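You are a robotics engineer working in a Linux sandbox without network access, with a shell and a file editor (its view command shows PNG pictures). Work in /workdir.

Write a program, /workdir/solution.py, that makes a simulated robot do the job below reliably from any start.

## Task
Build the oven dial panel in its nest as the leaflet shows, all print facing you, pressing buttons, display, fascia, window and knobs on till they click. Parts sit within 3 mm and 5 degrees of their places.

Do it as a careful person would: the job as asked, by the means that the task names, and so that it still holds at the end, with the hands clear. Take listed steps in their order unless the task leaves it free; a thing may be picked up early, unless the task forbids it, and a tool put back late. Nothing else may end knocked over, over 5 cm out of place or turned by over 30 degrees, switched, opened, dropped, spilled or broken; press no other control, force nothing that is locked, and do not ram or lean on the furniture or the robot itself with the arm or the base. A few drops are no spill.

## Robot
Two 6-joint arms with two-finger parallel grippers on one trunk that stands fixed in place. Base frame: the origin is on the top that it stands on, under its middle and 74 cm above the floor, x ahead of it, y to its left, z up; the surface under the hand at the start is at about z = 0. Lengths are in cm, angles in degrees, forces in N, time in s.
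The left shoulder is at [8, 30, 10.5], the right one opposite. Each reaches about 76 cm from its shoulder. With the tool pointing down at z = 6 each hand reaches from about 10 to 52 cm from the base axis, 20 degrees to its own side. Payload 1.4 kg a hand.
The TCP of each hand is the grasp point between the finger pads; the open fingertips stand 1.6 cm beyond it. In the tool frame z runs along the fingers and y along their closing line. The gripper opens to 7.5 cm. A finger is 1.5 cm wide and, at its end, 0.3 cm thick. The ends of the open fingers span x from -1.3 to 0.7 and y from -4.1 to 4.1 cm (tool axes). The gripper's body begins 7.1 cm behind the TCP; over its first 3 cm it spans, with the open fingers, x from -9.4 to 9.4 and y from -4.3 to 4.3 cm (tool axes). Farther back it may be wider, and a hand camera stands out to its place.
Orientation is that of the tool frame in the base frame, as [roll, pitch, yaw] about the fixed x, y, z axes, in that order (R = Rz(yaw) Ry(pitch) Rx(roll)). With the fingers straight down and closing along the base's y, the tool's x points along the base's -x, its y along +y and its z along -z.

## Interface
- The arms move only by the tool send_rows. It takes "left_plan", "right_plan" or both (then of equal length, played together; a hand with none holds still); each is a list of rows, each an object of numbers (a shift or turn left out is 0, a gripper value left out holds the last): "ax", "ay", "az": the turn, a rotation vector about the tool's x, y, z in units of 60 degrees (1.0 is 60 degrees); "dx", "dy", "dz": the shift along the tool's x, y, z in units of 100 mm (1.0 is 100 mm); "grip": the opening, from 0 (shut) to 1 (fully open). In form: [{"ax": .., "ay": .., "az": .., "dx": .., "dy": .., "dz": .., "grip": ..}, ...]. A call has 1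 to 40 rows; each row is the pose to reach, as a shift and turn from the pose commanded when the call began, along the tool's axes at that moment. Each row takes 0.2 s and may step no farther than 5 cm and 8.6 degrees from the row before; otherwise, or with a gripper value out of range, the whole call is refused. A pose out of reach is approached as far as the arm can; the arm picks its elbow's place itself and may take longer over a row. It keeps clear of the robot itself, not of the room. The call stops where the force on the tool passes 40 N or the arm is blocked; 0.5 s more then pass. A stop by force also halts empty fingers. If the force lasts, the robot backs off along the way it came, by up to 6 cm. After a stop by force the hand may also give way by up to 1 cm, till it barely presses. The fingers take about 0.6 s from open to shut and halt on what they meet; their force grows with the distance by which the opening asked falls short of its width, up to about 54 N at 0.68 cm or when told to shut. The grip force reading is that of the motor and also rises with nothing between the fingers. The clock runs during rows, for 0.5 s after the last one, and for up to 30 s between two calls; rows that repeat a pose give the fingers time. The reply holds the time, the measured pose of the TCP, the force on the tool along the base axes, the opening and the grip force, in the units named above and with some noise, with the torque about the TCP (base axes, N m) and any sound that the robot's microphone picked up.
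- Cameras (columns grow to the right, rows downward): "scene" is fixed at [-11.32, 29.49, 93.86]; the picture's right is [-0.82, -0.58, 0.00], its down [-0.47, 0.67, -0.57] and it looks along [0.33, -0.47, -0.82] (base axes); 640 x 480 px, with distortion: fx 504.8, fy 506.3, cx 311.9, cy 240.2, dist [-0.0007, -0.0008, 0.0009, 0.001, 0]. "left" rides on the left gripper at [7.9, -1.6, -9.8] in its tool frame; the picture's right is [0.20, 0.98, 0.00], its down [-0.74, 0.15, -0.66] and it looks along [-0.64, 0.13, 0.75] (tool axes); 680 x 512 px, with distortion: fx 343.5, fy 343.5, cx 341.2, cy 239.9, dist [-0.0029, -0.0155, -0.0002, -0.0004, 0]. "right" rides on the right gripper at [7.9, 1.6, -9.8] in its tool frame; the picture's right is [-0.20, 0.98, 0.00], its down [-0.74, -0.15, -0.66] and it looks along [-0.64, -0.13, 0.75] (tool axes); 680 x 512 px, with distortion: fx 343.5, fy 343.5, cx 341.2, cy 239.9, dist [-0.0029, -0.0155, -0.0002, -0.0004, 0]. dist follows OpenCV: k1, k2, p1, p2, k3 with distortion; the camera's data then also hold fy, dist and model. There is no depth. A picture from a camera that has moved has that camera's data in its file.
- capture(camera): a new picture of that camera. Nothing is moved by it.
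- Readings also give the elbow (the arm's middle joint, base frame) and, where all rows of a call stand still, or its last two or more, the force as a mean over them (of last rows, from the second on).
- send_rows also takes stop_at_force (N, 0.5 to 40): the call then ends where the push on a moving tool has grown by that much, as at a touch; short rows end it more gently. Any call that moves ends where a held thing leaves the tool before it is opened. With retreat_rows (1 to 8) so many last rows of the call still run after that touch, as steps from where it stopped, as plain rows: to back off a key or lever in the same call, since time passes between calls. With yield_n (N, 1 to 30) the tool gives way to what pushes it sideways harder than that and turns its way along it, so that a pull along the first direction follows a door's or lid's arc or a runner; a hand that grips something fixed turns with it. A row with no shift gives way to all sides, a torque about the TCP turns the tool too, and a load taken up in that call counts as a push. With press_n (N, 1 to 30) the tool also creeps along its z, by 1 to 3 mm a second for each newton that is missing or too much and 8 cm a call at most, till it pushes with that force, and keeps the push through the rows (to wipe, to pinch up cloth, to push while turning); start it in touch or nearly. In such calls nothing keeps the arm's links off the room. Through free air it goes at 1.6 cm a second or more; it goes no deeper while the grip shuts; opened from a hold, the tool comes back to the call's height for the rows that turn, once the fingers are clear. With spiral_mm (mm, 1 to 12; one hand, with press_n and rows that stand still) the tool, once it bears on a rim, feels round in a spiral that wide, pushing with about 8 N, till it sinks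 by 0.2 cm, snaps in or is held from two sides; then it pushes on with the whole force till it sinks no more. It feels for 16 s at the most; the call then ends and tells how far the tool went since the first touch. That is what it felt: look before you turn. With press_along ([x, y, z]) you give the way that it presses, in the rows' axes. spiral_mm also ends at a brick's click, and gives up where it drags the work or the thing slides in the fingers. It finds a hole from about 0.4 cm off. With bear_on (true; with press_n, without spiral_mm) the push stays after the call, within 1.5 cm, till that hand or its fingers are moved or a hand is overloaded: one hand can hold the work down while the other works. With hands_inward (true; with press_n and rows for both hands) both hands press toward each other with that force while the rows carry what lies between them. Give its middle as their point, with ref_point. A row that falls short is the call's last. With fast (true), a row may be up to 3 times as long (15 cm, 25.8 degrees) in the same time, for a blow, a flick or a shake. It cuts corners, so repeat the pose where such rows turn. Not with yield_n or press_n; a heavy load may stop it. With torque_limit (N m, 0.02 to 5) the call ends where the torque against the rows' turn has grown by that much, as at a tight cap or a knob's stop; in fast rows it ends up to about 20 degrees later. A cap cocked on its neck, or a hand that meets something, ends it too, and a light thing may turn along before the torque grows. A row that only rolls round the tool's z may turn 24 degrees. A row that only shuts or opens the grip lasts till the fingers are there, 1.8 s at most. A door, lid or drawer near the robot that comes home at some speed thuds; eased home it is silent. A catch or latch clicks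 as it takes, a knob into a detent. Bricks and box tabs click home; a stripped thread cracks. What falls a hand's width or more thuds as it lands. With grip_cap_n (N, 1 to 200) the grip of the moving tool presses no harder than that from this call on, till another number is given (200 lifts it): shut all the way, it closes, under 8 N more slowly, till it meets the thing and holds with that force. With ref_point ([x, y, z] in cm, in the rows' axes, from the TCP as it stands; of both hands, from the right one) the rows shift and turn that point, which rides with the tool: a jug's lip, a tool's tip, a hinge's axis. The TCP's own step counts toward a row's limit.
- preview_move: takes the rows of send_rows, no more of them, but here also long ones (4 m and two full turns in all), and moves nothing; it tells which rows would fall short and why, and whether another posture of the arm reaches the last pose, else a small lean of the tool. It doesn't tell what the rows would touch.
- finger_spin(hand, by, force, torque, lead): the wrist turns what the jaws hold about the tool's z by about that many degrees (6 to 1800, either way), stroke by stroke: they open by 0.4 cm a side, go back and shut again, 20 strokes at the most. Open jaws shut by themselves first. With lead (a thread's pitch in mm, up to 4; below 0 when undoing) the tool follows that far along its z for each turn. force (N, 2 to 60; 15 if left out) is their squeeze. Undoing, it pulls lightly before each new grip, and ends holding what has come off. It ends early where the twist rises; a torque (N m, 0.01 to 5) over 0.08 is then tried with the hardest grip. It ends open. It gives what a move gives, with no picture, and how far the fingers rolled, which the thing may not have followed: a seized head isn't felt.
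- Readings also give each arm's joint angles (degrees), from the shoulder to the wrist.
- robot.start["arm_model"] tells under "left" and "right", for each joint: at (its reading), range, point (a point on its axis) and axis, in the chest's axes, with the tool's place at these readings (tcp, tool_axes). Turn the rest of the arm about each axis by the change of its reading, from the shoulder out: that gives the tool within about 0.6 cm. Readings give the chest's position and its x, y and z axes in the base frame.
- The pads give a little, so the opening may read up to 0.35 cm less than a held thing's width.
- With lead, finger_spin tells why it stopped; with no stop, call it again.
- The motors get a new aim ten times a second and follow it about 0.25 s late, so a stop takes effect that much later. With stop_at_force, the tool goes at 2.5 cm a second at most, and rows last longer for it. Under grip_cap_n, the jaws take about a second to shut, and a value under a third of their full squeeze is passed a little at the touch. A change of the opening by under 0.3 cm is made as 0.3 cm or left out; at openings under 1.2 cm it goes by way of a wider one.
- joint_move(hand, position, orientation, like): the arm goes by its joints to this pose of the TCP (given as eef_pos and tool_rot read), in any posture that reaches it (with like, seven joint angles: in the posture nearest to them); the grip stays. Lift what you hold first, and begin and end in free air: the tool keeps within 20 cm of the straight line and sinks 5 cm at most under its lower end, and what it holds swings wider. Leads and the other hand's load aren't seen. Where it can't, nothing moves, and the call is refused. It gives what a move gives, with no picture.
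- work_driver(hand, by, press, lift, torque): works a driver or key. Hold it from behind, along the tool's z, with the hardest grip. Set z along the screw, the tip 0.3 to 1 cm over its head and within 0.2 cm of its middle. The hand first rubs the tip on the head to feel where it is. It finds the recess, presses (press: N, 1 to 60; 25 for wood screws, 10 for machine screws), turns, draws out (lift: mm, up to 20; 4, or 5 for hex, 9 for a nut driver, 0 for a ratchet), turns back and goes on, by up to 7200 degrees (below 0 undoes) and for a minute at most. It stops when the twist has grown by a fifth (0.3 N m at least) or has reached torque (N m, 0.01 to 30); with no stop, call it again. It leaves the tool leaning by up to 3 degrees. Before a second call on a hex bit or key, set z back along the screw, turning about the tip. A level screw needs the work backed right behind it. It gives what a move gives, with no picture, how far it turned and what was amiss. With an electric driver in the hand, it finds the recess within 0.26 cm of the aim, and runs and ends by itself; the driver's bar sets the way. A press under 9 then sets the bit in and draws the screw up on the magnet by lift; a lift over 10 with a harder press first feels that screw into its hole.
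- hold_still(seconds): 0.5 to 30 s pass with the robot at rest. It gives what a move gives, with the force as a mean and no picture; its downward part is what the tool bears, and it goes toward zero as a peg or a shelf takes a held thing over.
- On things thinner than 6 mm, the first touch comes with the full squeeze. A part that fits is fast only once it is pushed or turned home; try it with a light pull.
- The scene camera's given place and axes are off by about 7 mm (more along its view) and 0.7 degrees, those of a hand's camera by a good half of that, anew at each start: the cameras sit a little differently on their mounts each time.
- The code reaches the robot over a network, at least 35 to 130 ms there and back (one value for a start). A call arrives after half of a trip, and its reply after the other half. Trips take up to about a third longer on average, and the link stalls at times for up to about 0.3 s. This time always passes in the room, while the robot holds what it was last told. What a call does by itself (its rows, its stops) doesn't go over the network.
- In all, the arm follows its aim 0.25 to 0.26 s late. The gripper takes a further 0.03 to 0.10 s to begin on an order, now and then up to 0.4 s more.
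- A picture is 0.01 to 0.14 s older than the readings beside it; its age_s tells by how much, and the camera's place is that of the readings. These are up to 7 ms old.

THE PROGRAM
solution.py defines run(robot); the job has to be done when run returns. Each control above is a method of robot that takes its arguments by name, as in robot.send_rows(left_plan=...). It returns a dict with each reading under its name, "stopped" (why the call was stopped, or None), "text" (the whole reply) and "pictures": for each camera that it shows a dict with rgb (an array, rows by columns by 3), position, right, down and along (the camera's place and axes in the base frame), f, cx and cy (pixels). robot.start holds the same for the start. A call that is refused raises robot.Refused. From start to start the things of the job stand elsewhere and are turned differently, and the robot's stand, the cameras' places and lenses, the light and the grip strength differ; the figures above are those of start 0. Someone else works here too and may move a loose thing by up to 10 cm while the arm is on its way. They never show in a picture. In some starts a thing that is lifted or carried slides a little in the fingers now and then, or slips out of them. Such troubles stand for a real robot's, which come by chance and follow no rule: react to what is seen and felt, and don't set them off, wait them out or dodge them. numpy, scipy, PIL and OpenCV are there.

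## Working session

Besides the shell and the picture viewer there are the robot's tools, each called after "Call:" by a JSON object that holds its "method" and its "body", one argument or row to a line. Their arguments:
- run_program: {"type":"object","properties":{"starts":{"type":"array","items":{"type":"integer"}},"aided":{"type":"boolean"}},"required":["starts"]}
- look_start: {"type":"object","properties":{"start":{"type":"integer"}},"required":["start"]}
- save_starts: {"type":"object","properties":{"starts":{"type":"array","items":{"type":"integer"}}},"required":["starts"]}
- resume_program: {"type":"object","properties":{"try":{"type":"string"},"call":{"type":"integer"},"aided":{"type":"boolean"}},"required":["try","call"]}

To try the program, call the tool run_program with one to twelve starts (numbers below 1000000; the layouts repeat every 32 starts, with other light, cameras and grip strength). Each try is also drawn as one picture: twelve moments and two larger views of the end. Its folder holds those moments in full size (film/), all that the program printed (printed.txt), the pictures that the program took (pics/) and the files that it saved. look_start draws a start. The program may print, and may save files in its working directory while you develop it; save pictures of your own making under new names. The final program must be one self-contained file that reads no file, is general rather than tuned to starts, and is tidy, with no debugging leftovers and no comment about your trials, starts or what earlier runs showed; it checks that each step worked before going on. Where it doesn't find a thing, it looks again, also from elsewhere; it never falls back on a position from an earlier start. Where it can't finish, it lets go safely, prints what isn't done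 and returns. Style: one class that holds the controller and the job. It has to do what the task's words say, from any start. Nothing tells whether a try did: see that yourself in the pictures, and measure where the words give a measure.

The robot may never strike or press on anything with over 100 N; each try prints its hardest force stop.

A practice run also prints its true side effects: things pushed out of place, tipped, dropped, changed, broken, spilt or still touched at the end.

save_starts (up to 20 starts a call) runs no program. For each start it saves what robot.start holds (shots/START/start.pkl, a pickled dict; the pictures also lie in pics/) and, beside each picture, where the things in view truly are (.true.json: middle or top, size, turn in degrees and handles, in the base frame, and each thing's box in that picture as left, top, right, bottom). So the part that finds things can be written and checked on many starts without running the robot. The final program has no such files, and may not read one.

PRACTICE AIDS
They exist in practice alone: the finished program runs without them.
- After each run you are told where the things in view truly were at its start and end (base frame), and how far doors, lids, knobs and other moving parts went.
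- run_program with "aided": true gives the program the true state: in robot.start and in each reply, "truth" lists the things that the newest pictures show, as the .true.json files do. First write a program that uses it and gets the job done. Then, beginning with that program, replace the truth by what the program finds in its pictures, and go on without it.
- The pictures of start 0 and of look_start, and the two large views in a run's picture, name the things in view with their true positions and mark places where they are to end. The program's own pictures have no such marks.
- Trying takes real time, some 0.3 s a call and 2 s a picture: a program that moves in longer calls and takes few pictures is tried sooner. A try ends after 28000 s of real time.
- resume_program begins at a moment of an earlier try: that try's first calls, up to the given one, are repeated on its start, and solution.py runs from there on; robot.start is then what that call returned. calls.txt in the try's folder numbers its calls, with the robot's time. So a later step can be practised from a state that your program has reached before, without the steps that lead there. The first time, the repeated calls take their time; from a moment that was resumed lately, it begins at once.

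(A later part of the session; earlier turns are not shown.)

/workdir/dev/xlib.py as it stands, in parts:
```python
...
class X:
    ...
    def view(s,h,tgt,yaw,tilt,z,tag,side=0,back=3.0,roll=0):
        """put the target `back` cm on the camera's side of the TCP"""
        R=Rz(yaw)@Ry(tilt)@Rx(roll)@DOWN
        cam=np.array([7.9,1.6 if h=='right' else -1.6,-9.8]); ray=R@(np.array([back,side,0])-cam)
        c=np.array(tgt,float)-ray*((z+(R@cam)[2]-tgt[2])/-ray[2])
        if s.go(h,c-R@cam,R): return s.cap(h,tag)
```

View /workdir/view/a.png

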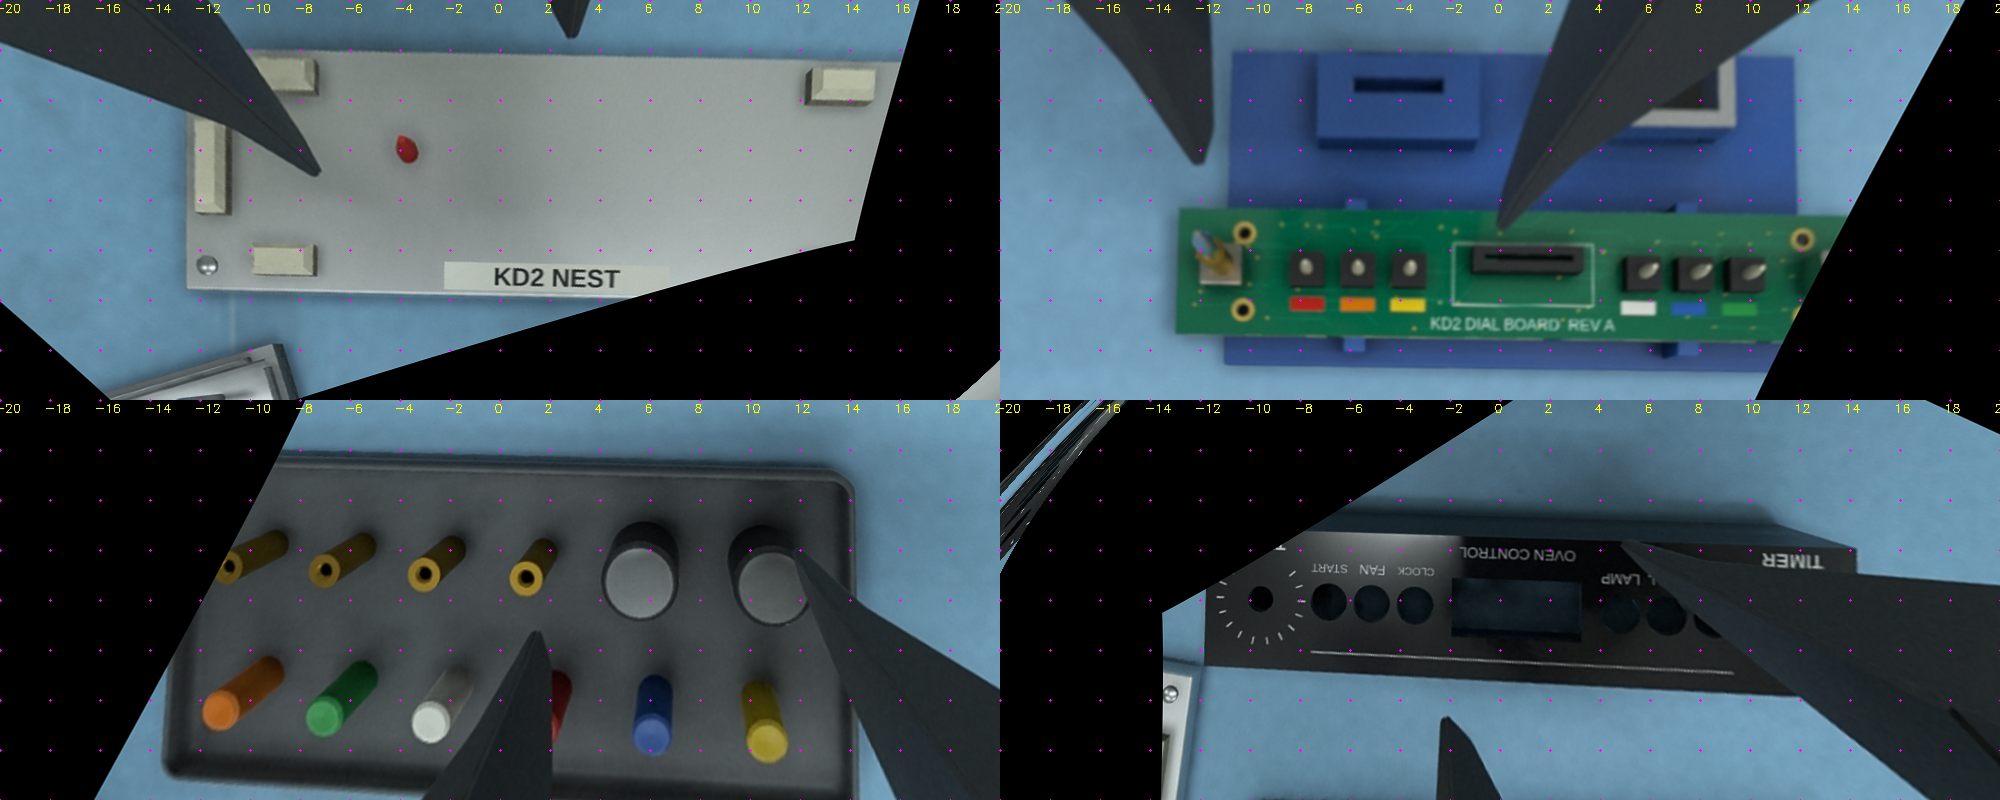

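```bash
cd /workdir; mkdir -p src; cat > src/a_geo.py <<'E'
"""Builds the oven dial panel in its nest.

Lengths are in cm and angles in degrees. Poses are 4 x 4 matrices.
"""
from itertools import product
from types import SimpleNamespace as Record

import cv2
import numpy as np
from scipy.spatial.transform import Rotation

# ---------------------------------------------------------------- geometry

X, Y, Z = np.eye(3)


def shift(x=0.0, y=0.0, z=0.0):
    pose = np.eye(4)
    pose[:3, 3] = x, y, z
    return pose


def turn(axis, degrees):
    pose = np.eye(4)
    pose[:3, :3] = cv2.Rodrigues(np.radians(degrees) * np.asarray(axis, float))[0]
    return pose


def inverse(pose):
    result = np.eye(4)
    result[:3, :3] = pose[:3, :3].T
    result[:3, 3] = -pose[:3, :3].T @ pose[:3, 3]
    return result


def apply(pose, points):
    return np.asarray(points, float) @ pose[:3, :3].T + pose[:3, 3]


def to_pose(twist):
    """Pose from a shift (cm) and a rotation vector (degrees)."""
    return shift(*twist[:3]) @ turn(twist[3:], 1.0)


def to_twist(pose):
    return np.append(pose[:3, 3], Rotation.from_matrix(pose[:3, :3]).as_rotvec(degrees=True))


def adjoint(pose):
    """Maps a small twist in the pose's own frame to the outer frame."""
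    rot, (x, y, z) = pose[:3, :3], np.radians(pose[:3, 3])
    result = np.zeros((6, 6))
    result[:3, :3] = result[3:, 3:] = rot
    result[:3, 3:] = np.array([[0, -z, y], [z, 0, -x], [-y, x, 0]]) @ rot
    return result


def spread(*sigmas):
    return np.diag(np.square(sigmas))


def yaw_of(pose):
    return np.degrees(np.arctan2(pose[1, 0], pose[0, 0]))


def lean_of(pose):
    return np.degrees(np.arccos(np.clip(pose[2, 2], -1, 1)))


def unit(vectors):
    return vectors / (np.linalg.norm(vectors, axis=-1, keepdims=True) + 1e-9)


# ---------------------------------------------------------------- the arms

SHOULDER = {"left": np.array([6.0, 30.0, 10.5]), "right": np.array([6.0, -30.0, 10.5])}
JOINT_LOW = np.array([-140.0, -88.0, 2.0, -88.0, -88.0, -118.0])
JOINT_HIGH = np.array([140.0, 118.0, 175.0, 88.0, 88.0, 118.0])
UPPER_ARM, FOREARM, WRIST = 26.4, (24.5, 0.0, 6.0), 7.4
TOOL = (4.4, 0.0, 16.63)
DOWN = turn(Y, 180)


def joint_frames(hand, q):
    """The frames of the six joints and, last, of the tool."""
    links = (turn(Z, q[0]), shift(x=2) @ turn(Y, q[1]), shift(z=UPPER_ARM) @ turn(Y, q[2] - 90),
             shift(*FOREARM) @ turn(Y, q[3] - 90), shift(z=-WRIST) @ turn(X, q[4]), turn(Z, q[5]),
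             DOWN @ shift(*TOOL))
    frames = [shift(*SHOULDER[hand])]
    for link in links:
        frames.append(frames[-1] @ link)
    return frames[1:]


def tool_pose(hand, q):
    return joint_frames(hand, q)[-1]


def joints_for(hand, pose):
    """Joint angles that give the tool this pose, or None beyond the arm's length."""
    wrist = apply(pose, np.negative(TOOL)) - SHOULDER[hand]
    azimuth = np.degrees(np.arctan2(wrist[1], wrist[0]))
    pitch, side, roll = Rotation.from_matrix((turn(Z, -azimuth) @ pose @ DOWN)[:3, :3]).as_euler("YXZ")
    out, up = np.hypot(*wrist[:2]) - 2 + WRIST * np.sin(pitch), wrist[2] + WRIST * np.cos(pitch)
    forearm = np.linalg.norm(FOREARM)
    cosine = (out ** 2 + up ** 2 - UPPER_ARM ** 2 - forearm ** 2) / (2 * UPPER_ARM * forearm)
    if abs(cosine) > 1:
        return None
    bend = np.arccos(cosine)
    shoulder = np.arctan2(out, up) - np.arctan2(forearm * np.sin(bend), UPPER_ARM + forearm * cosine)
    elbow = bend + np.arctan2(FOREARM[2], FOREARM[0])
    return np.append(azimuth, np.degrees([shoulder, elbow, pitch + np.pi - shoulder - elbow, side, roll]))

E
cat > src/b_shapes.py <<'E'

# ---------------------------------------------------------------- shapes
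# A shape is a set of sample points on the edges of convex solids and printed marks. Each sample
# knows the two faces that meet there: their normals, their colours and the way out of each.

ANY = (np.nan,) * 3
TABLE, BLUE, GREEN = (112, 158, 192), (48, 78, 140), (28, 100, 66)
BLACK, DARK, GREY, LIGHT = (32, 34, 37), (68, 70, 73), (132, 137, 140), (175, 180, 180)
WHITE, CREAM, GOLD, RED = (205, 212, 208), (170, 172, 150), (165, 145, 70), (165, 42, 36)


def rectangle(x, y, length, width):
    return np.array([x, y]) + np.array([[-1, -1], [1, -1], [1, 1], [-1, 1]]) * [length / 2, width / 2]


def circle(x, y, diameter, corners=24):
    angle = np.arange(corners) * 2 * np.pi / corners
    return np.array([x, y]) + np.column_stack([np.cos(angle), np.sin(angle)]) * diameter / 2


def edge(start, end, normals, insides, colours, behind, crease=True, spacing=0.25):
    """Samples of the edge between two faces; `insides` holds a point of each face."""
    start, end = np.asarray(start, float), np.asarray(end, float)
    length, along = np.linalg.norm(end - start), unit(end - start)
    count = max(1, int(length / spacing + 0.13))
    outs = unit(np.cross(along, normals))
    outs *= np.sign(np.sum(outs * (start - np.asarray(insides)), axis=1, keepdims=True))
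    rest = np.concatenate([along, *normals, *outs, *colours, behind, [crease]])
    points = start + np.outer((np.arange(count) + 0.5) / count, end - start)
    return np.hstack([points, np.tile(rest, (count, 1))])


def mark(outline, z, colour, behind):
    """A flat, convex patch that faces up."""
    ring = np.column_stack([outline, np.full(len(outline), z)])
    edges = [edge(a, b, [Z, -Z], [ring.mean(0)] * 2, [colour, colour], behind)
             for a, b in zip(ring, np.roll(ring, -1, 0))]
    return Record(edges=np.vstack(edges), solids=[])


def block(outline, foot, top, colour, side=None, behind=ANY, upper=None, show="top sides foot"):
    """An upright convex solid. It tapers to the outline `upper`; `show` names its usable edges."""
    low = np.column_stack([outline, np.full(len(outline), foot)])
    high = np.column_stack([outline if upper is None else upper, np.full(len(outline), top)])
    low_next, high_next = np.roll(low, -1, 0), np.roll(high, -1, 0)
    normals, middles = unit(np.cross(low_next - low, high - low)), (low + low_next + high + high_next) / 4
    crease, side = side is not None, colour if side is None else side
    edges = [np.zeros((0, 28))]
    for i in range(len(outline)):
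        if "top" in show:
            edges.append(edge(high[i], high_next[i], [Z, normals[i]], [high.mean(0), middles[i]],
                              [colour, side], behind, crease))
        if "foot" in show:
            edges.append(edge(low[i], low_next[i], [normals[i], -Z], [middles[i], low.mean(0)],
                              [side, side], behind, False))
        if "sides" in show:
            edges.append(edge(low[i], high[i], normals[[i - 1, i]], middles[[i - 1, i]], [side, side],
                              behind, False, 0.2))
    planes = np.column_stack([normals, np.sum(normals * low, axis=1)])
    return Record(edges=np.vstack(edges), solids=[np.vstack([planes, [0, 0, 1, top], [0, 0, -1, -foot]])])


def joined(shapes):
    return Record(edges=np.vstack([s.edges for s in shapes]), solids=[p for s in shapes for p in s.solids])


def moved(shape, pose):
    edges, rot = shape.edges.copy(), pose[:3, :3]
    edges[:, :18] = (edges[:, :18].reshape(-1, 3) @ rot.T).reshape(-1, 18)
    edges[:, :3] += pose[:3, 3]
    solids = [np.column_stack([p[:, :3] @ rot.T, p[:, 3] + p[:, :3] @ rot.T @ pose[:3, 3]])
              for p in shape.solids]
    return Record(edges=edges, solids=solids)


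def hidden(points, eye, solids):
    """Which points some solid hides from the eye."""
    rays = eye - points
    points = points + 0.04 * unit(rays)
    result = np.zeros(len(points), bool)
    for planes in solids:
        speed, room = rays @ planes[:, :3].T, planes[:, 3] - 0.02 - points @ planes[:, :3].T
        when = room / np.where(speed == 0, 1e-9, speed)
        enter, leave = np.where(speed < 0, when, 0).max(1), np.where(speed >= 0, when, 1).min(1)
        result |= np.maximum(enter, 0) < leave
    return result


def visible_edges(shape, eye):
    """The samples that the eye sees, with the way across each and the colours on its two sides."""
    edges = shape.edges
    rays = eye - edges[:, :3]
    first, second = np.sum(rays * edges[:, 6:9], 1) > 0, np.sum(rays * edges[:, 9:12], 1) > 0
    index = np.flatnonzero((first != second) | (first & (edges[:, 27] > 0)))
    index = index[~hidden(edges[index, :3], eye, shape.solids)]
    edges, first, both = edges[index], first[index, None], (first & second)[index, None]
    return Record(index=index, points=edges[:, :3], along=edges[:, 3:6],
                  across=np.where(first, edges[:, 12:15], edges[:, 15:18]),
                  inner=np.where(first, edges[:, 18:21], edges[:, 21:24]),
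                  outer=np.where(both, edges[:, 21:24], edges[:, 24:27]))

E
cat > src/d_vision.py <<'E'

# ---------------------------------------------------------------- measuring in a picture

def project(view, points):
    """Pixels of points given in the camera's frame; NaN for those far outside the view."""
    depth = np.where(points[..., 2] > 0.5, points[..., 2], np.nan)
    x, y = points[..., 0] / depth, points[..., 1] / depth
    r2 = x * x + y * y
    r2 = np.where(r2 < 3.0, r2, np.nan)
    k1, k2, p1, p2, k3 = view.dist
    radial = 1 + r2 * (k1 + r2 * (k2 + r2 * k3))
    return np.stack([view.cx + view.fx * (x * radial + 2 * p1 * x * y + p2 * (r2 + 2 * x * x)),
                     view.cy + view.fy * (y * radial + p1 * (r2 + 2 * y * y) + 2 * p2 * x * y)], -1)


def sample(image, pixels, how=cv2.INTER_LINEAR):
    return cv2.remap(image, np.nan_to_num(pixels, nan=-9.0).astype(np.float32), None, how)


def tone(rgb):
    """Colour as (a third of log brightness, red against green, blue against green)."""
    red, green, blue = np.moveaxis(np.log(np.asarray(rgb, np.float32) + 14), -1, 0)
    return np.stack([(red + green + blue) / 9, red - green, blue - green], -1)


def make_view(picture, gains):
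    """A picture, balanced so that the table top has its usual colour."""
    rgb = picture["rgb"].astype(np.float32)
    few = rgb[::4, ::4].reshape(-1, 3)
    _, red, blue = tone(few).T
    table = few[(red < -0.17) & (red > -0.55) & (blue > 0.03) & (blue < 0.36) & (few[:, 1] > 75)]
    if len(table) > 600:
        gains = np.array(TABLE) / np.median(table, axis=0)
    rgb = cv2.GaussianBlur(rgb * np.float32(gains), (0, 0), 0.6)
    return Record(rgb=rgb, gains=gains, free=np.ones(rgb.shape[:2], np.uint8), fx=picture["f"],
                  fy=picture.get("fy", picture["f"]), cx=picture["cx"], cy=picture["cy"],
                  dist=np.asarray(picture.get("dist", np.zeros(5)), float))


def find_edges(view, seen, pose, reach, free):
    """For each sample, the steps in colour that lie within `reach` pixels across its edge."""
    pixels = project(view, apply(pose, seen.points))
    along = project(view, apply(pose, seen.points + 0.01 * seen.along)) - pixels
    normals = unit(along)[:, ::-1] * [1, -1]
    across = project(view, apply(pose, seen.points + 0.01 * seen.across)) - pixels
    normals *= np.sign(np.sum(normals * across, 1, keepdims=True))
    usable = np.flatnonzero(np.isfinite(normals).all(1) & (sample(free, pixels[None], cv2.INTER_NEAREST)[0] > 0))
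    if len(usable) < 4:
        return None
    pixels, normals = pixels[usable], normals[usable]
    step = 0.5 if reach < 6 else 1.0
    offsets, gap = np.arange(-reach - 2, reach + 2.01, step), int(1 / step)
    line = pixels[:, None] + normals[:, None] * offsets[None, :, None]
    profile = sum(sample(view.rgb, line + k * normals[:, None, ::-1] * [1, -1]) for k in (-1, 0, 1)) / 3
    slope = np.linalg.norm(profile[:, 3 * gap:-gap] - profile[:, gap:-3 * gap], axis=2)
    tones, offsets = tone(profile), offsets[2 * gap:-2 * gap]
    before, after = tones[:, :-4 * gap], tones[:, 4 * gap:]
    inner, outer = tone(seen.inner[usable])[:, None], tone(seen.outer[usable])[:, None]
    wanted = np.where(np.isnan(outer), (before + after) / 2, outer) - inner
    wrong = np.sum((after - before) * wanted, 2) < 0
    left, middle, right = slope[:, :-2], slope[:, 1:-1], slope[:, 2:]
    peak = (middle > left) & (middle >= right) & ~wrong[:, 1:-1]
    peak &= sample(free, line[:, 2 * gap + 1:-2 * gap - 1], cv2.INTER_NEAREST) > 0
    strength = np.where(peak, middle ** 2 / (middle ** 2 + 14.0 ** 2), 0)
    place = offsets[1:-1] + step * 0.5 * (left - right) / np.minimum(left - 2 * middle + right, -1e-6)
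    best = np.argsort(-strength, 1)[:, :4]
    return Record(usable=usable, points=seen.points[usable], pixels=pixels, normals=normals,
                  place=np.take_along_axis(np.where(peak, place, 0), best, 1),
                  strength=np.take_along_axis(strength, best, 1))


def match(view, found, pose, width):
    """Distance from each sample to its likeliest step, and that step's weight."""
    moved_by = np.sum((project(view, apply(pose, found.points)) - found.pixels) * found.normals, 1)
    gaps = found.place - np.nan_to_num(moved_by, nan=99.0)[:, None]
    weights = found.strength / (1 + (gaps / width) ** 2) ** 2
    rows, best = np.arange(len(gaps)), weights.argmax(1)
    return gaps[rows, best], weights[rows, best]


def slopes(view, found, pose):
    """Pixels that each sample moves across its edge per unit twist of the shape."""
    points = apply(pose, found.points)
    gain = found.normals * [view.fx, view.fy] / points[:, 2:]
    push = np.column_stack([gain, -np.sum(gain * points[:, :2], 1) / points[:, 2]]) @ pose[:3, :3]
    return np.hstack([push, np.radians(np.cross(found.points, push))])


def fit(view, shape, guess, doubt, reaches=(10, 5, 3), free=None, start=None):
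    """The shape's pose in the camera's frame, from a guess and its covariance `doubt`.

    The result also holds the covariance, and the share and number of samples that lie on an edge.
    """
    free = view.free if free is None else free
    pose, prior = guess if start is None else start, np.linalg.inv(doubt)
    for reach in reaches:
        seen = visible_edges(shape, inverse(pose)[:3, 3])
        found = find_edges(view, seen, pose, reach, free) if len(seen.index) else None
        if found is None:
            return Record(pose=guess, doubt=doubt, share=0.0, count=0.0, information=np.zeros((6, 6)))
        for width in reach * np.array([0.8, 0.6, 0.45, 0.35, 0.3]):
            gaps, weights = match(view, found, pose, width)
            slope = slopes(view, found, pose)
            weighted = slope.T * weights / max(1.0, width / 2) ** 2
            information = weighted @ slope
            pull = weighted @ gaps - prior @ to_twist(inverse(guess) @ pose)
            pose = pose @ to_pose(np.linalg.solve(information + prior, pull))
    weights = match(view, found, pose, 1.6)[1]
    return Record(pose=pose, doubt=np.linalg.inv(information + prior), information=information,
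                  share=weights.mean(), count=weights.sum(), found=found, seen=seen)

E
cat > dev/pm.py <<'E'
# parametric models for measuring
def fingers(d,w,side=1):
    out=[]
    for s in (1,-1):
        V=lambda k:np.array([d[k+'x'],s*(d[k+'y']+w/2),d[k+'z']])
        m=np.array([-0.5,s*(w/2+.6),-4])
        for a,b in (('a','b'),('b','c'),('d','e'),('e','f')):
            A,B=V(a),V(b); A,B=A+(B-A)*.06,B+(A-B)*.06
            eye=np.array([7.86,1.62*side,-9.8]); n=unit(np.cross(B-A,m-A)); n*=np.sign(n@(eye-A))
            out.append(edge(A,B,[n,-n],[m,m],[DARK,DARK],ANY,spacing=.12))
    return Record(edges=np.vstack(out),solids=[])
FING=dict(ax=.7,ay=2.28,az=-5.3,bx=.4,by=.77,bz=-1.1,cx=.7,cy=.15,cz=1.1,dx=.3,dy=.03,dz=1.5,ex=-.7,ey=.05,ez=1.5,fx=-3.5,fy=.25,fz=-4.8)
def nest(d):
    s=[block(rectangle(0,0,d['L'],d['W']),-d['t'],0,LIGHT,None,TABLE),mark(rectangle(0,d['ly'],d['lL'],d['lW']),0,ANY,ANY)]
    for sx in (1,-1):
        s.append(block(rectangle(sx*d['ex'],0,d['eL'],d['eW']),0,d['h'],ANY,None,ANY,show='sides foot'))
        for sy in (1,-1):
            s.append(block(rectangle(sx*d['gx'],sy*d['gy'],d['gL'],d['gW']),0,d['h'],ANY,None,ANY,show='sides foot'))
            s.append(mark(circle(sx*d['sx'],sy*d['sy'],d['sd'],12),0.03,ANY,ANY))
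    s.append(block(circle(d['px'],d['py'],d['pd'],12),0,d['ph'],RED,None,LIGHT,show='sides foot'))
    return joined(s)
NEST=dict(L=29.6,W=9.6,t=.4,ly=-4.2,lL=9,lW=1.2,ex=13.65,eL=1.1,eW=3.9,h=.3,gx=11,gy=3.55,gL=2.6,gW=1.1,sx=14,sy=3.9,sd=.8,px=-6,py=.9,pd=.75,ph=.5)
E
cat > dev/core.py <<'E'
import pickle,glob,sys,time
for _f in sorted(glob.glob('/workdir/src/[a-d]_*.py')): exec(compile(open(_f).read(),_f,'exec'))
np.set_printoptions(precision=2,suppress=True,linewidth=170)
def cam(p):
    T=np.eye(4); T[:3,:3]=Rotation.from_matrix(np.array([p['right'],p['down'],p['along']]).T).as_matrix(); T[:3,3]=p['position']; return T
def tool(r,h):
    T=np.eye(4); T[:3,:3]=Rotation.from_euler('xyz',r[h+'_tool_rot'],degrees=True).as_matrix(); T[:3,3]=r[h+'_eef_pos']; return T
def draw(view,items,sc=2,crop=True,pad=25):
    im=np.clip(view.rgb,0,255).astype('u1')[:,:,::-1].copy(); im[view.free==0]=im[view.free==0]//2+[0,0,30]
    im=cv2.resize(im,None,fx=sc,fy=sc,interpolation=cv2.INTER_CUBIC); al=[]
    for shape,pose in items:
        seen=visible_edges(shape,inverse(pose)[:3,3]); f=find_edges(view,seen,pose,3,view.free) if len(seen.index) else None
        if f is None: continue
        g,w=match(view,f,pose,1.6); al.append(f.pixels)
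        for p,ww in zip(f.pixels,w): cv2.circle(im,tuple(np.int32(((p+.5)*sc-.5)*16)),14,(0,255,0) if ww>.4 else (0,0,255),-1,cv2.LINE_AA,4)
    if crop and al:
        a=np.vstack(al); x0,y0=np.maximum((a.min(0)-pad)*sc,0).astype(int); x1,y1=((a.max(0)+pad)*sc).astype(int); im=im[y0:y1,x0:x1]
    return im[::-1,::-1].copy()
def sheet(ims,path='/workdir/view/a.png',W=1800):
    rows=[];cur=[]
    for im in ims:
        if cur and sum(i.shape[1] for i in cur)+im.shape[1]>W: rows.append(cur);cur=[]
        cur.append(im)
    rows.append(cur); out=[]
    for r in rows:
        H=max(i.shape[0] for i in r); out.append(np.hstack([np.pad(i,((0,H-i.shape[0]),(0,2),(0,0))) for i in r]))
    W=max(o.shape[1] for o in out); cv2.imwrite(path,np.vstack([np.pad(o,((0,2),(0,W-o.shape[1]),(0,0))) for o in out]))
def bundle(make,d,free,obs,its=4,sig=.3,reach=(5,3)):
    """obs: list of Record(view,pose,guess,doubt,arg); refines d[free] and the poses"""
    d=dict(d); d0=dict(d)
    for it in range(its):
        A=np.eye(len(free))/sig**2; b=np.array([(d0[k]-d[k])/sig**2 for k in free]); cache={}
        for o in obs:
            arg=getattr(o,'arg',())
            if arg not in cache:
                s=make(d,*arg); cache[arg]=s,[(make({**d,k:d[k]+1e-4},*arg).edges[:,:3]-s.edges[:,:3])/1e-4 for k in free]
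            s,D=cache[arg]
            r=fit(o.view,s,o.guess,o.doubt,reach,start=o.pose); o.r=r
            if r.count<15: continue
            o.pose=r.pose
            g,w=match(o.view,r.found,r.pose,2.5 if it<its/2 else 1.0); J=slopes(o.view,r.found,r.pose); idx=r.seen.index[r.found.usable]
            P=np.column_stack([np.sum(J[:,:3]*e[idx],1) for e in D]); pr=np.linalg.inv(o.doubt)
            Hpp=J.T*w@J+pr; Hpd=J.T*w@P; bp=J.T*w@g-pr@to_twist(inverse(o.guess)@o.pose)
            A+=P.T*w@P-Hpd.T@np.linalg.solve(Hpp,Hpd); b+=P.T*w@g-Hpd.T@np.linalg.solve(Hpp,bp)
        x=np.linalg.solve(A,b)
        for k,v in zip(free,x): d[k]+=v
    sd=np.sqrt(np.diag(np.linalg.inv(A)))
    print('dict('+','.join(f'{k}={d[k]:.3f}' for k in d)+')'); print('sd>.02:',{k:round(float(s),2) for k,s in zip(free,sd) if s>.02})
    print('share',np.array([o.r.share for o in obs]))
    return d
E
cat > dev/t.py <<'E'
from core import *
exec(open('pm.py').read())
L=pickle.load(open('/workdir/runs/005_start0/log.pkl','rb'))
obs=[]
def add(p,r,h):
    v=make_view(p,np.ones(3)); g=inverse(cam(p))@tool(r,h); A=adjoint(inverse(g))
    o=Record(view=v,guess=g,doubt=A@spread(.25,.25,.4,.3,.3,.3)@A.T,arg=(round(r[h+'_gripper_width'],1),1 if h=='right' else -1))
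    s=fingers(FING,*o.arg); best=None
    for dx,dy in product((-.4,0,.4),repeat=2):
        f=fit(v,s,g,o.doubt,(20,10,5),start=shift(dx,dy)@g)
        if best is None or f.count>best.count: best=f
    o.pose=best.pose; obs.append(o)
for s in range(32):
    st=pickle.load(open(f'/workdir/shots/{s}/start.pkl','rb'))
    for h in ['left','right']: add(st['pictures'][h],st,h)
d=bundle(fingers,FING,list(FING),obs,6,sig=.15)
E=np.array([to_twist(o.guess@inverse(o.pose)) for o in obs]); print(E.mean(0),E.std(0)); print(E[:6])
sheet([draw(o.view,[(fingers(d,*o.arg),o.pose)],1.5) for o in obs[:4]])
E
cd dev; time python3 t.py
```

```text
dict(ax=0.922,ay=2.109,az=-5.313,bx=0.897,by=0.562,bz=-1.532,cx=0.872,cy=0.118,cz=1.091,dx=0.239,dy=-0.221,dz=1.554,ex=-0.208,ey=-0.194,ez=1.127,fx=-4.672,fy=0.058,fz=-3.952)
sd>.02: {'ax': 0.05, 'ay': 0.07, 'az': 0.13, 'bx': 0.04, 'by': 0.03, 'bz': 0.05, 'cx': 0.04, 'cy': 0.04, 'cz': 0.15, 'dx': 0.14, 'dy': 0.04, 'dz': 0.14, 'ex': 0.11, 'ey': 0.02, 'ez': 0.12, 'fx': 0.11, 'fy': 0.02, 'fz': 0.12}
share [0.83 0.61 0.81 0.8  0.74 0.68 0.72 0.91 0.87 0.9  0.81 0.46 0.76 0.69 0.83 0.74 0.83 0.92 0.81 0.9  0.87 0.63 0.81 0.88 0.81 0.9  0.78 0.74 0.9  0.79 0.83 0.75 0.79
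 0.85 0.78 0.77 0.81 0.81 0.9  0.67 0.8  0.74 0.86 0.65 0.79 0.86 0.87 0.81 0.88 0.58 0.72 0.86 0.84 0.7  0.8  0.87 0.77 0.77 0.9  0.69 0.78 0.91 0.9  0.83]
[ 0.02  0.02  0.02 -0.03  0.1   0.04] [0.2  0.23 0.41 0.21 0.17 0.22]
[[ 0.17 -0.05  0.62  0.35  0.39  0.21]
 [ 0.08  0.15 -0.27  0.19  0.06  0.15]
 [ 0.49 -0.12 -0.46 -0.65  0.42  0.04]
 [-0.05 -0.29 -0.01  0.13  0.01  0.1 ]
 [ 0.04 -0.15  0.82 -0.09 -0.08 -0.28]
 [-0.18  0.26 -0.28  0.16 -0.01  0.34]]
real	0m9.188s
user	0m8.324s
sys	0m0.605s
```

View /workdir/view/a.png

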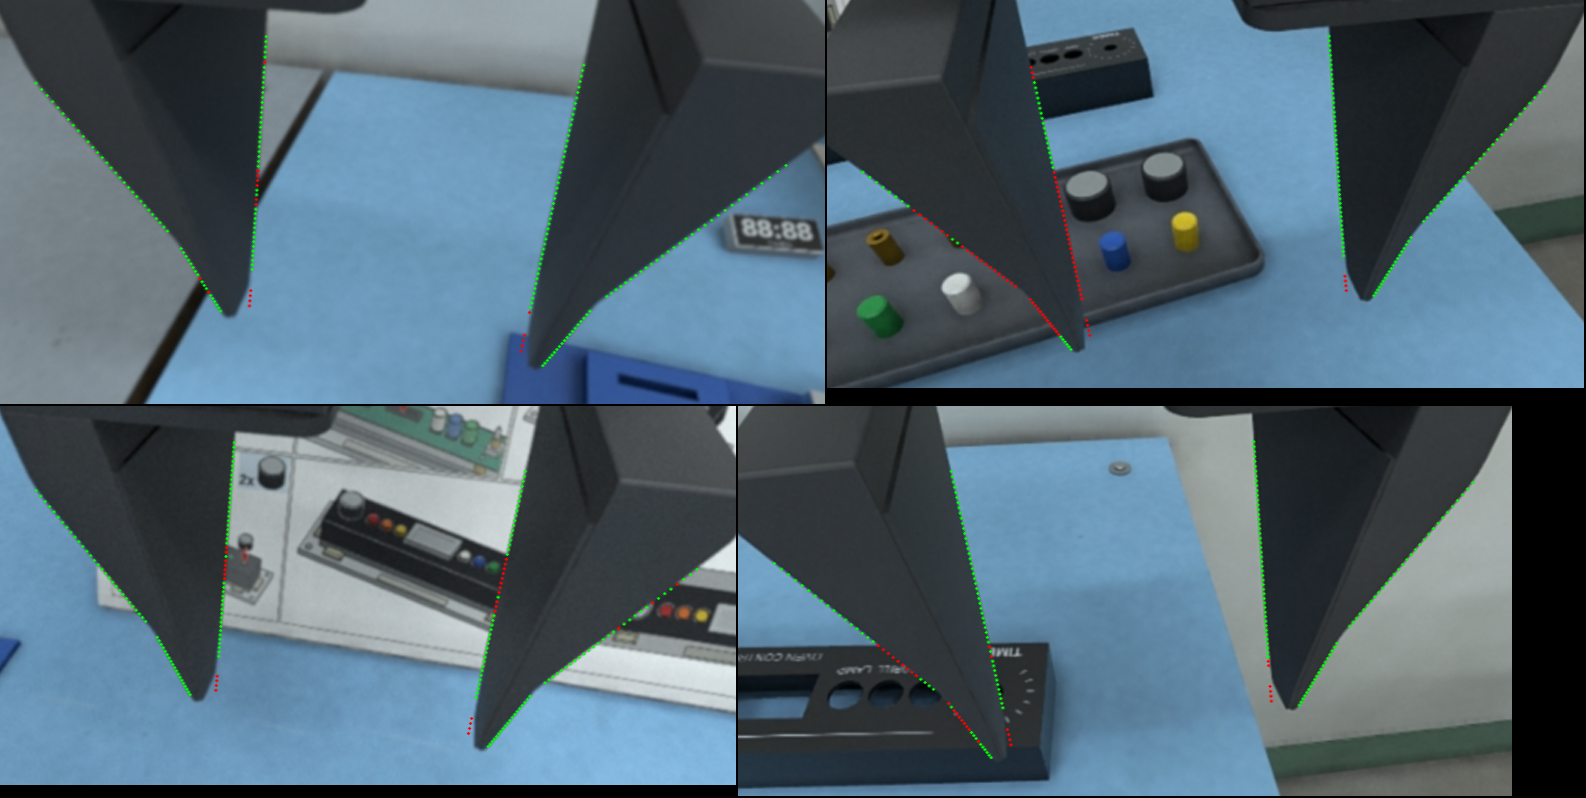

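```bash
cd /workdir; cat >> src/d_vision.py <<'E'

# The outlines of a finger (y from its pad outward), of the two carriages and of the gripper's body.
FINGER = np.array([[1.0, 2.3, -7.6], [1.0, 2.3, -5.4], [-5.0, 0.05, -3.9], [1.0, 0.0, -7.6], [-5.0, 0.05, -7.6],
                   [0.95, 0.6, -1.5], [0.95, 0.0, -1.5], [-2.4, 0.0, -1.5]])
FINGER_END = np.array([[0.95, 0.6, -1.5], [0.95, 0.0, -1.5], [-2.4, 0.0, -1.5], [0.9, 0.15, 1.3],
                       [0.9, 0.0, 1.3], [-0.1, 0.0, 1.3]])
CARRIAGES = (np.array(list(product((-3.0, 1.1), (-3.7, 2.4), (-9.5, -6.6)))),
             np.array(list(product((-9.0, -2.0), (-3.7, 2.4), (-9.5, -6.6)))))
BODY = np.array(list(product((-9.0, 0.5), (-4.6, 4.6), (-14.0, -7.2))))


def cover(view, free, points, margin):
    """Blanks the convex outline of points in the camera's frame."""
    pixels = points[:, :2] / np.maximum(points[:, 2:], 0.3) * [view.fx, view.fy] + [view.cx, view.cy]
    exact = project(view, points)
    hull = cv2.convexHull(np.where(np.isnan(exact), pixels, exact).round().astype(np.int32))
    cv2.fillConvexPoly(free, hull, 0)
    cv2.polylines(free, [hull], True, 0, 2 * margin + 1)


def cover_gripper(view, hand, mount, opening, margin=3):
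    """Marks the pixels that the gripper fills; `mount` is the camera's pose in the tool's frame."""
    near = 1 if hand == "left" else -1
    pieces = [(FINGER, 1), (FINGER, -1), (FINGER_END, 1), (FINGER_END, -1), (CARRIAGES[0], near),
              (CARRIAGES[1], -near)]
    for points, side in pieces:
        cover(view, view.free, apply(inverse(mount), (points + [0, opening / 2, 0]) * [1, side, 1]), margin)
    cover(view, view.free, apply(inverse(mount), BODY), margin)

E
cat > dev/t.py <<'E'
from core import *
exec(open('pm.py').read())
L=pickle.load(open('/workdir/runs/005_start0/log.pkl','rb'))
M={'left':to_pose([.17,-.05,.62,.35,.39,.21]),'right':to_pose([.08,.15,-.27,.19,.06,.15])}
A=adjoint(np.eye(4))
def mk(i):
    tag,h,p,r,_=L[i]; v=make_view(p,np.ones(3)); nom=inverse(tool(r,h))@cam(p)
    E=inverse(inverse(nom)@M[h]@nom)
    m=nom@to_pose({'left':[.17,-.05,.62,.35,.39,.21],'right':[.08,.15,-.27,.19,.06,.15]}[h])
    cover_gripper(v,h,m,r[h+'_gripper_width']); return v,tool(r,h)@m
def coarse(v,s,g,D,rng=1.5,st=1.):
    best=None
    for dx,dy in product(np.arange(-rng,rng+.1,st),repeat=2):
        f=fit(v,s,g,D,(20,12,6),start=g@shift(dx,dy))
        if best is None or f.count>best.count: best=f
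    return best
if __name__=='__main__':
  W=shift(28,-20.3,.4)@turn(Z,-91); obs=[]; s=nest(NEST)
  for i in range(16,29):
    v,C=mk(i); g=inverse(C)@W; D=spread(1.5,1.5,1,3,3,3)
    obs.append(Record(view=v,guess=g,doubt=D,pose=coarse(v,s,g,D).pose,C=C,i=i))
  d=bundle(nest,NEST,[k for k in NEST if k not in('L','ph')],obs,6)
  for o in obs: print(o.i,joints_for('right',tool(L[o.i][3],'right')).round(0),to_twist(inverse(W)@o.C@o.pose),np.sqrt(np.diag(o.r.doubt)))
  sheet([draw(o.view,[(nest(d),o.pose)],1.3,crop=False) for o in [obs[k] for k in (0,3,5,11)]])
E
cd dev; time python3 t.py; cp t.py t_nest.py
```

```text
dict(L=29.600,W=9.506,t=0.417,ly=-4.122,lL=8.972,lW=1.269,ex=13.683,eL=1.316,eW=3.674,h=0.319,gx=10.913,gy=3.543,gL=2.450,gW=1.169,sx=13.964,sy=3.839,sd=0.770,px=-6.004,py=0.784,pd=0.786,ph=0.500)
sd>.02: {'ex': 0.06, 'eL': 0.12, 'eW': 0.02, 'h': 0.3, 'gL': 0.03}
share [0.72 0.75 0.82 0.79 0.8  0.81 0.8  0.77 0.85 0.8  0.77 0.74 0.81]
16 [14. 23. 97. 78.  0. -1.] [ 0.32  0.57  0.02 -0.17 -1.77  0.59] [0.01 0.   0.01 0.19 0.08 0.02]
17 [-17.  10. 121.  63.  21. -57.] [ 0.62  0.26 -0.27  0.66 -2.85  0.25] [0.02 0.01 0.03 0.44 0.17 0.06]
18 [ 44.   7. 123.  64. -20.  54.] [-0.34  0.68  0.62  1.29  0.12  0.74] [0.01 0.01 0.02 0.42 0.19 0.04]
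19 [31. 23. 95. 76. -1. -1.] [ 0.03  0.61  0.34  0.68 -0.23  0.24] [0.01 0.   0.01 0.17 0.08 0.03]
20 [ 31.   9. 105.  66.   0.  -3.] [-0.06  0.81  0.45  0.12 -0.02 -0.28] [0.01 0.01 0.02 0.19 0.1  0.05]
21 [  6.  20. 104.  72.  18. -45.] [ 0.38  0.35 -0.04 -0.33 -2.1   0.31] [0.02 0.01 0.02 0.51 0.12 0.03]
22 [ 18.   0. 117.  64.   1. -90.] [ 0.66  0.77  0.29  1.88 -0.62 -0.1 ] [0.06 0.01 0.01 0.37 0.13 0.04]
23 [ 32. -17. 129.  48.  -2.  -4.] [-0.17  0.94  0.67 -0.24  0.49 -0.39] [0.01 0.01 0.02 0.1  0.08 0.06]
24 [ 53.  17. 108.  72. -18.  42.] [-0.46  0.62  0.64  0.16  0.88  0.97] [0.01 0.   0.02 0.3  0.17 0.05]
25 [ 39.  -5. 122.  64.  -1.  90.] [-0.3   0.84  0.66  1.77 -0.1  -0.24] [0.04 0.01 0.02 0.33 0.14 0.06]
26 [43. 40. 74. 85.  0.  0.] [-0.36  0.37  0.43 -0.31  0.4   0.75] [0.01 0.01 0.04 0.38 0.2  0.08]
27 [ 19.  22. 105.  65.  22. -65.] [ 0.01  0.31  0.35  1.49 -1.55  0.18] [0.01 0.02 0.03 0.64 0.21 0.07]
28 [ 67.  19. 108.  64. -22.  61.] [-0.87  0.34  0.54  1.33  1.74  0.66] [0.01 0.01 0.05 0.37 0.26 0.06]
real	0m5.047s
user	0m5.072s
sys	0m0.121s
```

View /workdir/view/a.png

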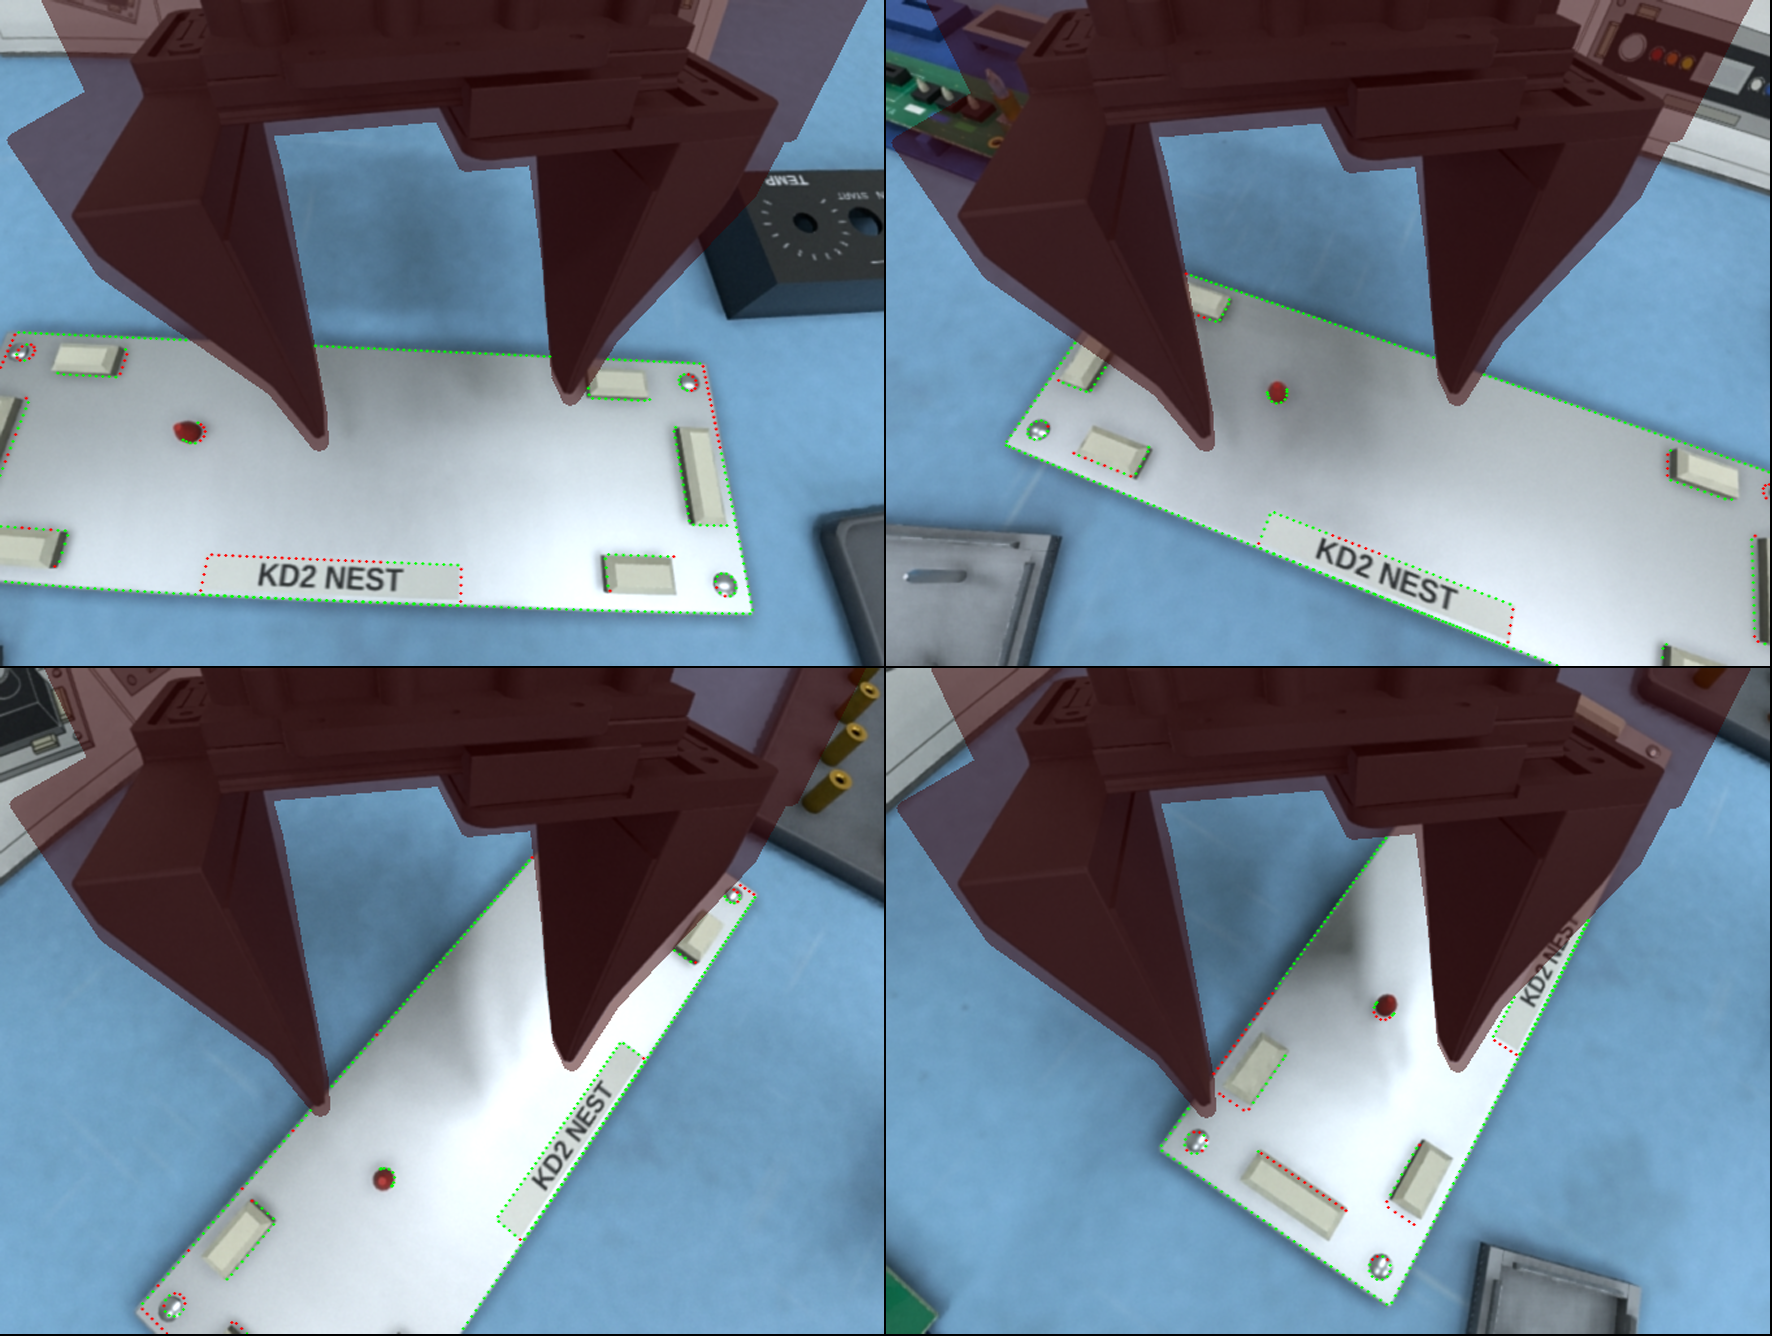

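```bash
cd /workdir; python3 - <<'E'
s=open('dev/core.py').read()
s=s.replace("""            s,D=cache[arg]
""","""            s,D=cache[arg]; v=o.view
            if '_f' in d: v.fx=v.fy=343.5*(1+d['_f']*.1); v.cx=341.2+d['_cx']*30; v.cy=239.9+d['_cy']*30; v.dist=np.array([-.0029+d['_k1']*.1,-.0155+d['_k2']*.1,-.0002,-.0004,0])
""")
s=s.replace("""            Hpp=J.T""","""            if '_f' in free:
                q=(r.found.pixels-[v.cx,v.cy]); n=r.found.normals; r2=(q**2).sum(1)/v.fx**2; qn=(q*n).sum(1)
                for k,c in (('_f',qn*.1),('_cx',n[:,0]*30),('_cy',n[:,1]*30),('_k1',qn*r2*.1),('_k2',qn*r2*r2*.1)):
                    if k in free: P[:,free.index(k)]=c
            Hpp=J.T""")
s=s.replace("""    print('share',np.array([o.r.share for o in obs]))""","""    sh=np.array([o.r.share for o in obs]); print('share',sh.mean().round(3),sh if len(sh)<25 else np.sort(sh)[:10])""")
s+="\nLENS=dict(_f=0,_cx=0,_cy=0,_k1=0,_k2=0)\n"
open('dev/core.py','w').write(s)
E
cat > dev/t.py <<'E'
from t_nest import *
def nest(d):
    s=[block(rectangle(0,0,d['L'],d['W']),-d['t'],0,LIGHT,None,TABLE),mark(rectangle(0,d['ly'],d['lL'],d['lW']),0,ANY,ANY)]
    def guide(x,y,l,w): return block(rectangle(x,y,l,w),0,d['h'],ANY,None,ANY,show='top sides foot')
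    for sx in (1,-1):
        s.append(guide(sx*d['ex'],0,d['eL'],d['eW']))
        for sy in (1,-1):
            s.append(guide(sx*d['gx'],sy*d['gy'],d['gL'],d['gW']))
            s.append(mark(circle(sx*d['sx'],sy*d['sy'],d['sd'],12),d['sz'],ANY,ANY))
    s.append(block(circle(d['px'],d['py'],d['pd'],12),0,d['ph'],RED,None,LIGHT,show='sides foot'))
    return joined(s)
N=dict(L=29.600,W=9.506,t=0.417,ly=-4.122,lL=8.972,lW=1.269,ex=13.683,eL=1.2,eW=3.674,h=0.2,gx=10.913,gy=3.543,gL=2.450,gW=1.169,sx=13.964,sy=3.839,sd=0.770,sz=.05,px=-6.004,py=0.784,pd=0.786,ph=0.500)
W=shift(28,-19.8,.4)@turn(Z,-91); obs=[]; s=nest(N)
for i in range(16,29):
    v,C=mk(i); g=inverse(C)@W; D=spread(1.5,1.5,1,3,3,3)
    obs.append(Record(view=v,guess=g,doubt=D,pose=coarse(v,s,g,D).pose,C=C,i=i))
d=bundle(nest,N,[k for k in N if k not in('L','ph')],obs,8)
d=bundle(nest,{**d,**LENS},[k for k in N if k not in('L','ph')]+list(LENS),obs,12)
for o in obs: print(o.i,joints_for('right',tool(L[o.i][3],'right')).round(0),to_twist(inverse(W)@o.C@o.pose))
sheet([draw(o.view,[(nest(d),o.pose)],2.5,pad=8) for o in [obs[k] for k in (0,)]])
E
cd dev; time python3 t.py
```

```text
dict(L=29.600,W=9.384,t=0.416,ly=-4.063,lL=8.946,lW=1.264,ex=13.564,eL=1.183,eW=3.586,h=0.428,gx=10.737,gy=3.515,gL=2.380,gW=1.193,sx=13.900,sy=3.774,sd=0.853,sz=0.096,px=-5.977,py=0.791,pd=0.777,ph=0.500)
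sd>.02: {}
share 0.815 [0.82 0.77 0.83 0.83 0.81 0.86 0.83 0.71 0.84 0.82 0.76 0.87 0.85]
dict(L=29.600,W=9.370,t=0.412,ly=-4.056,lL=8.944,lW=1.262,ex=13.564,eL=1.181,eW=3.577,h=0.435,gx=10.735,gy=3.511,gL=2.382,gW=1.191,sx=13.901,sy=3.772,sd=0.852,sz=0.094,px=-5.976,py=0.793,pd=0.781,ph=0.500,_f=0.225,_cx=0.008,_cy=0.167,_k1=-0.026,_k2=0.004)
sd>.02: {'_f': 0.05, '_cx': 0.02, '_cy': 0.04, '_k1': 0.03, '_k2': 0.03}
share 0.799 [0.82 0.65 0.84 0.83 0.8  0.86 0.82 0.74 0.75 0.81 0.76 0.86 0.85]
16 [14. 23. 97. 78.  0. -1.] [ 0.81  0.43 -0.25  0.51 -1.65  0.6 ]
17 [-17.  10. 121.  63.  21. -57.] [ 0.97  0.22 -0.29  2.17 -1.93  0.24]
18 [ 44.   7. 123.  64. -20.  54.] [ 0.45  0.7   0.43  1.4  -0.45  0.69]
19 [31. 23. 95. 76. -1. -1.] [ 0.63  0.5   0.06  1.04 -0.69  0.19]
20 [ 31.   9. 105.  66.   0.  -3.] [ 0.44  0.77  0.08  0.96 -0.49 -0.4 ]
21 [  6.  20. 104.  72.  18. -45.] [ 0.77  0.21 -0.25  0.48 -1.48  0.13]
22 [ 18.   0. 117.  64.   1. -90.] [ 0.61  0.75  0.06  1.33 -0.07 -0.21]
23 [ 32. -17. 129.  48.  -2.  -4.] [ 0.29  1.    0.35 -0.33  0.05 -0.6 ]
24 [ 53.  17. 108.  72. -18.  42.] [0.16 0.61 0.46 1.02 1.07 0.93]
25 [ 39.  -5. 122.  64.  -1.  90.] [ 0.45  0.88  0.49  2.   -1.07 -0.16]
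26 [43. 40. 74. 85.  0.  0.] [ 0.24  0.24  0.17  1.39 -0.02  0.71]
27 [ 19.  22. 105.  65.  22. -65.] [ 0.46  0.2   0.11  1.22 -1.22  0.07]
28 [ 67.  19. 108.  64. -22.  61.] [-0.14  0.4   0.42  2.    1.45  0.52]
real	0m11.186s
user	0m10.892s
sys	0m0.101s
```

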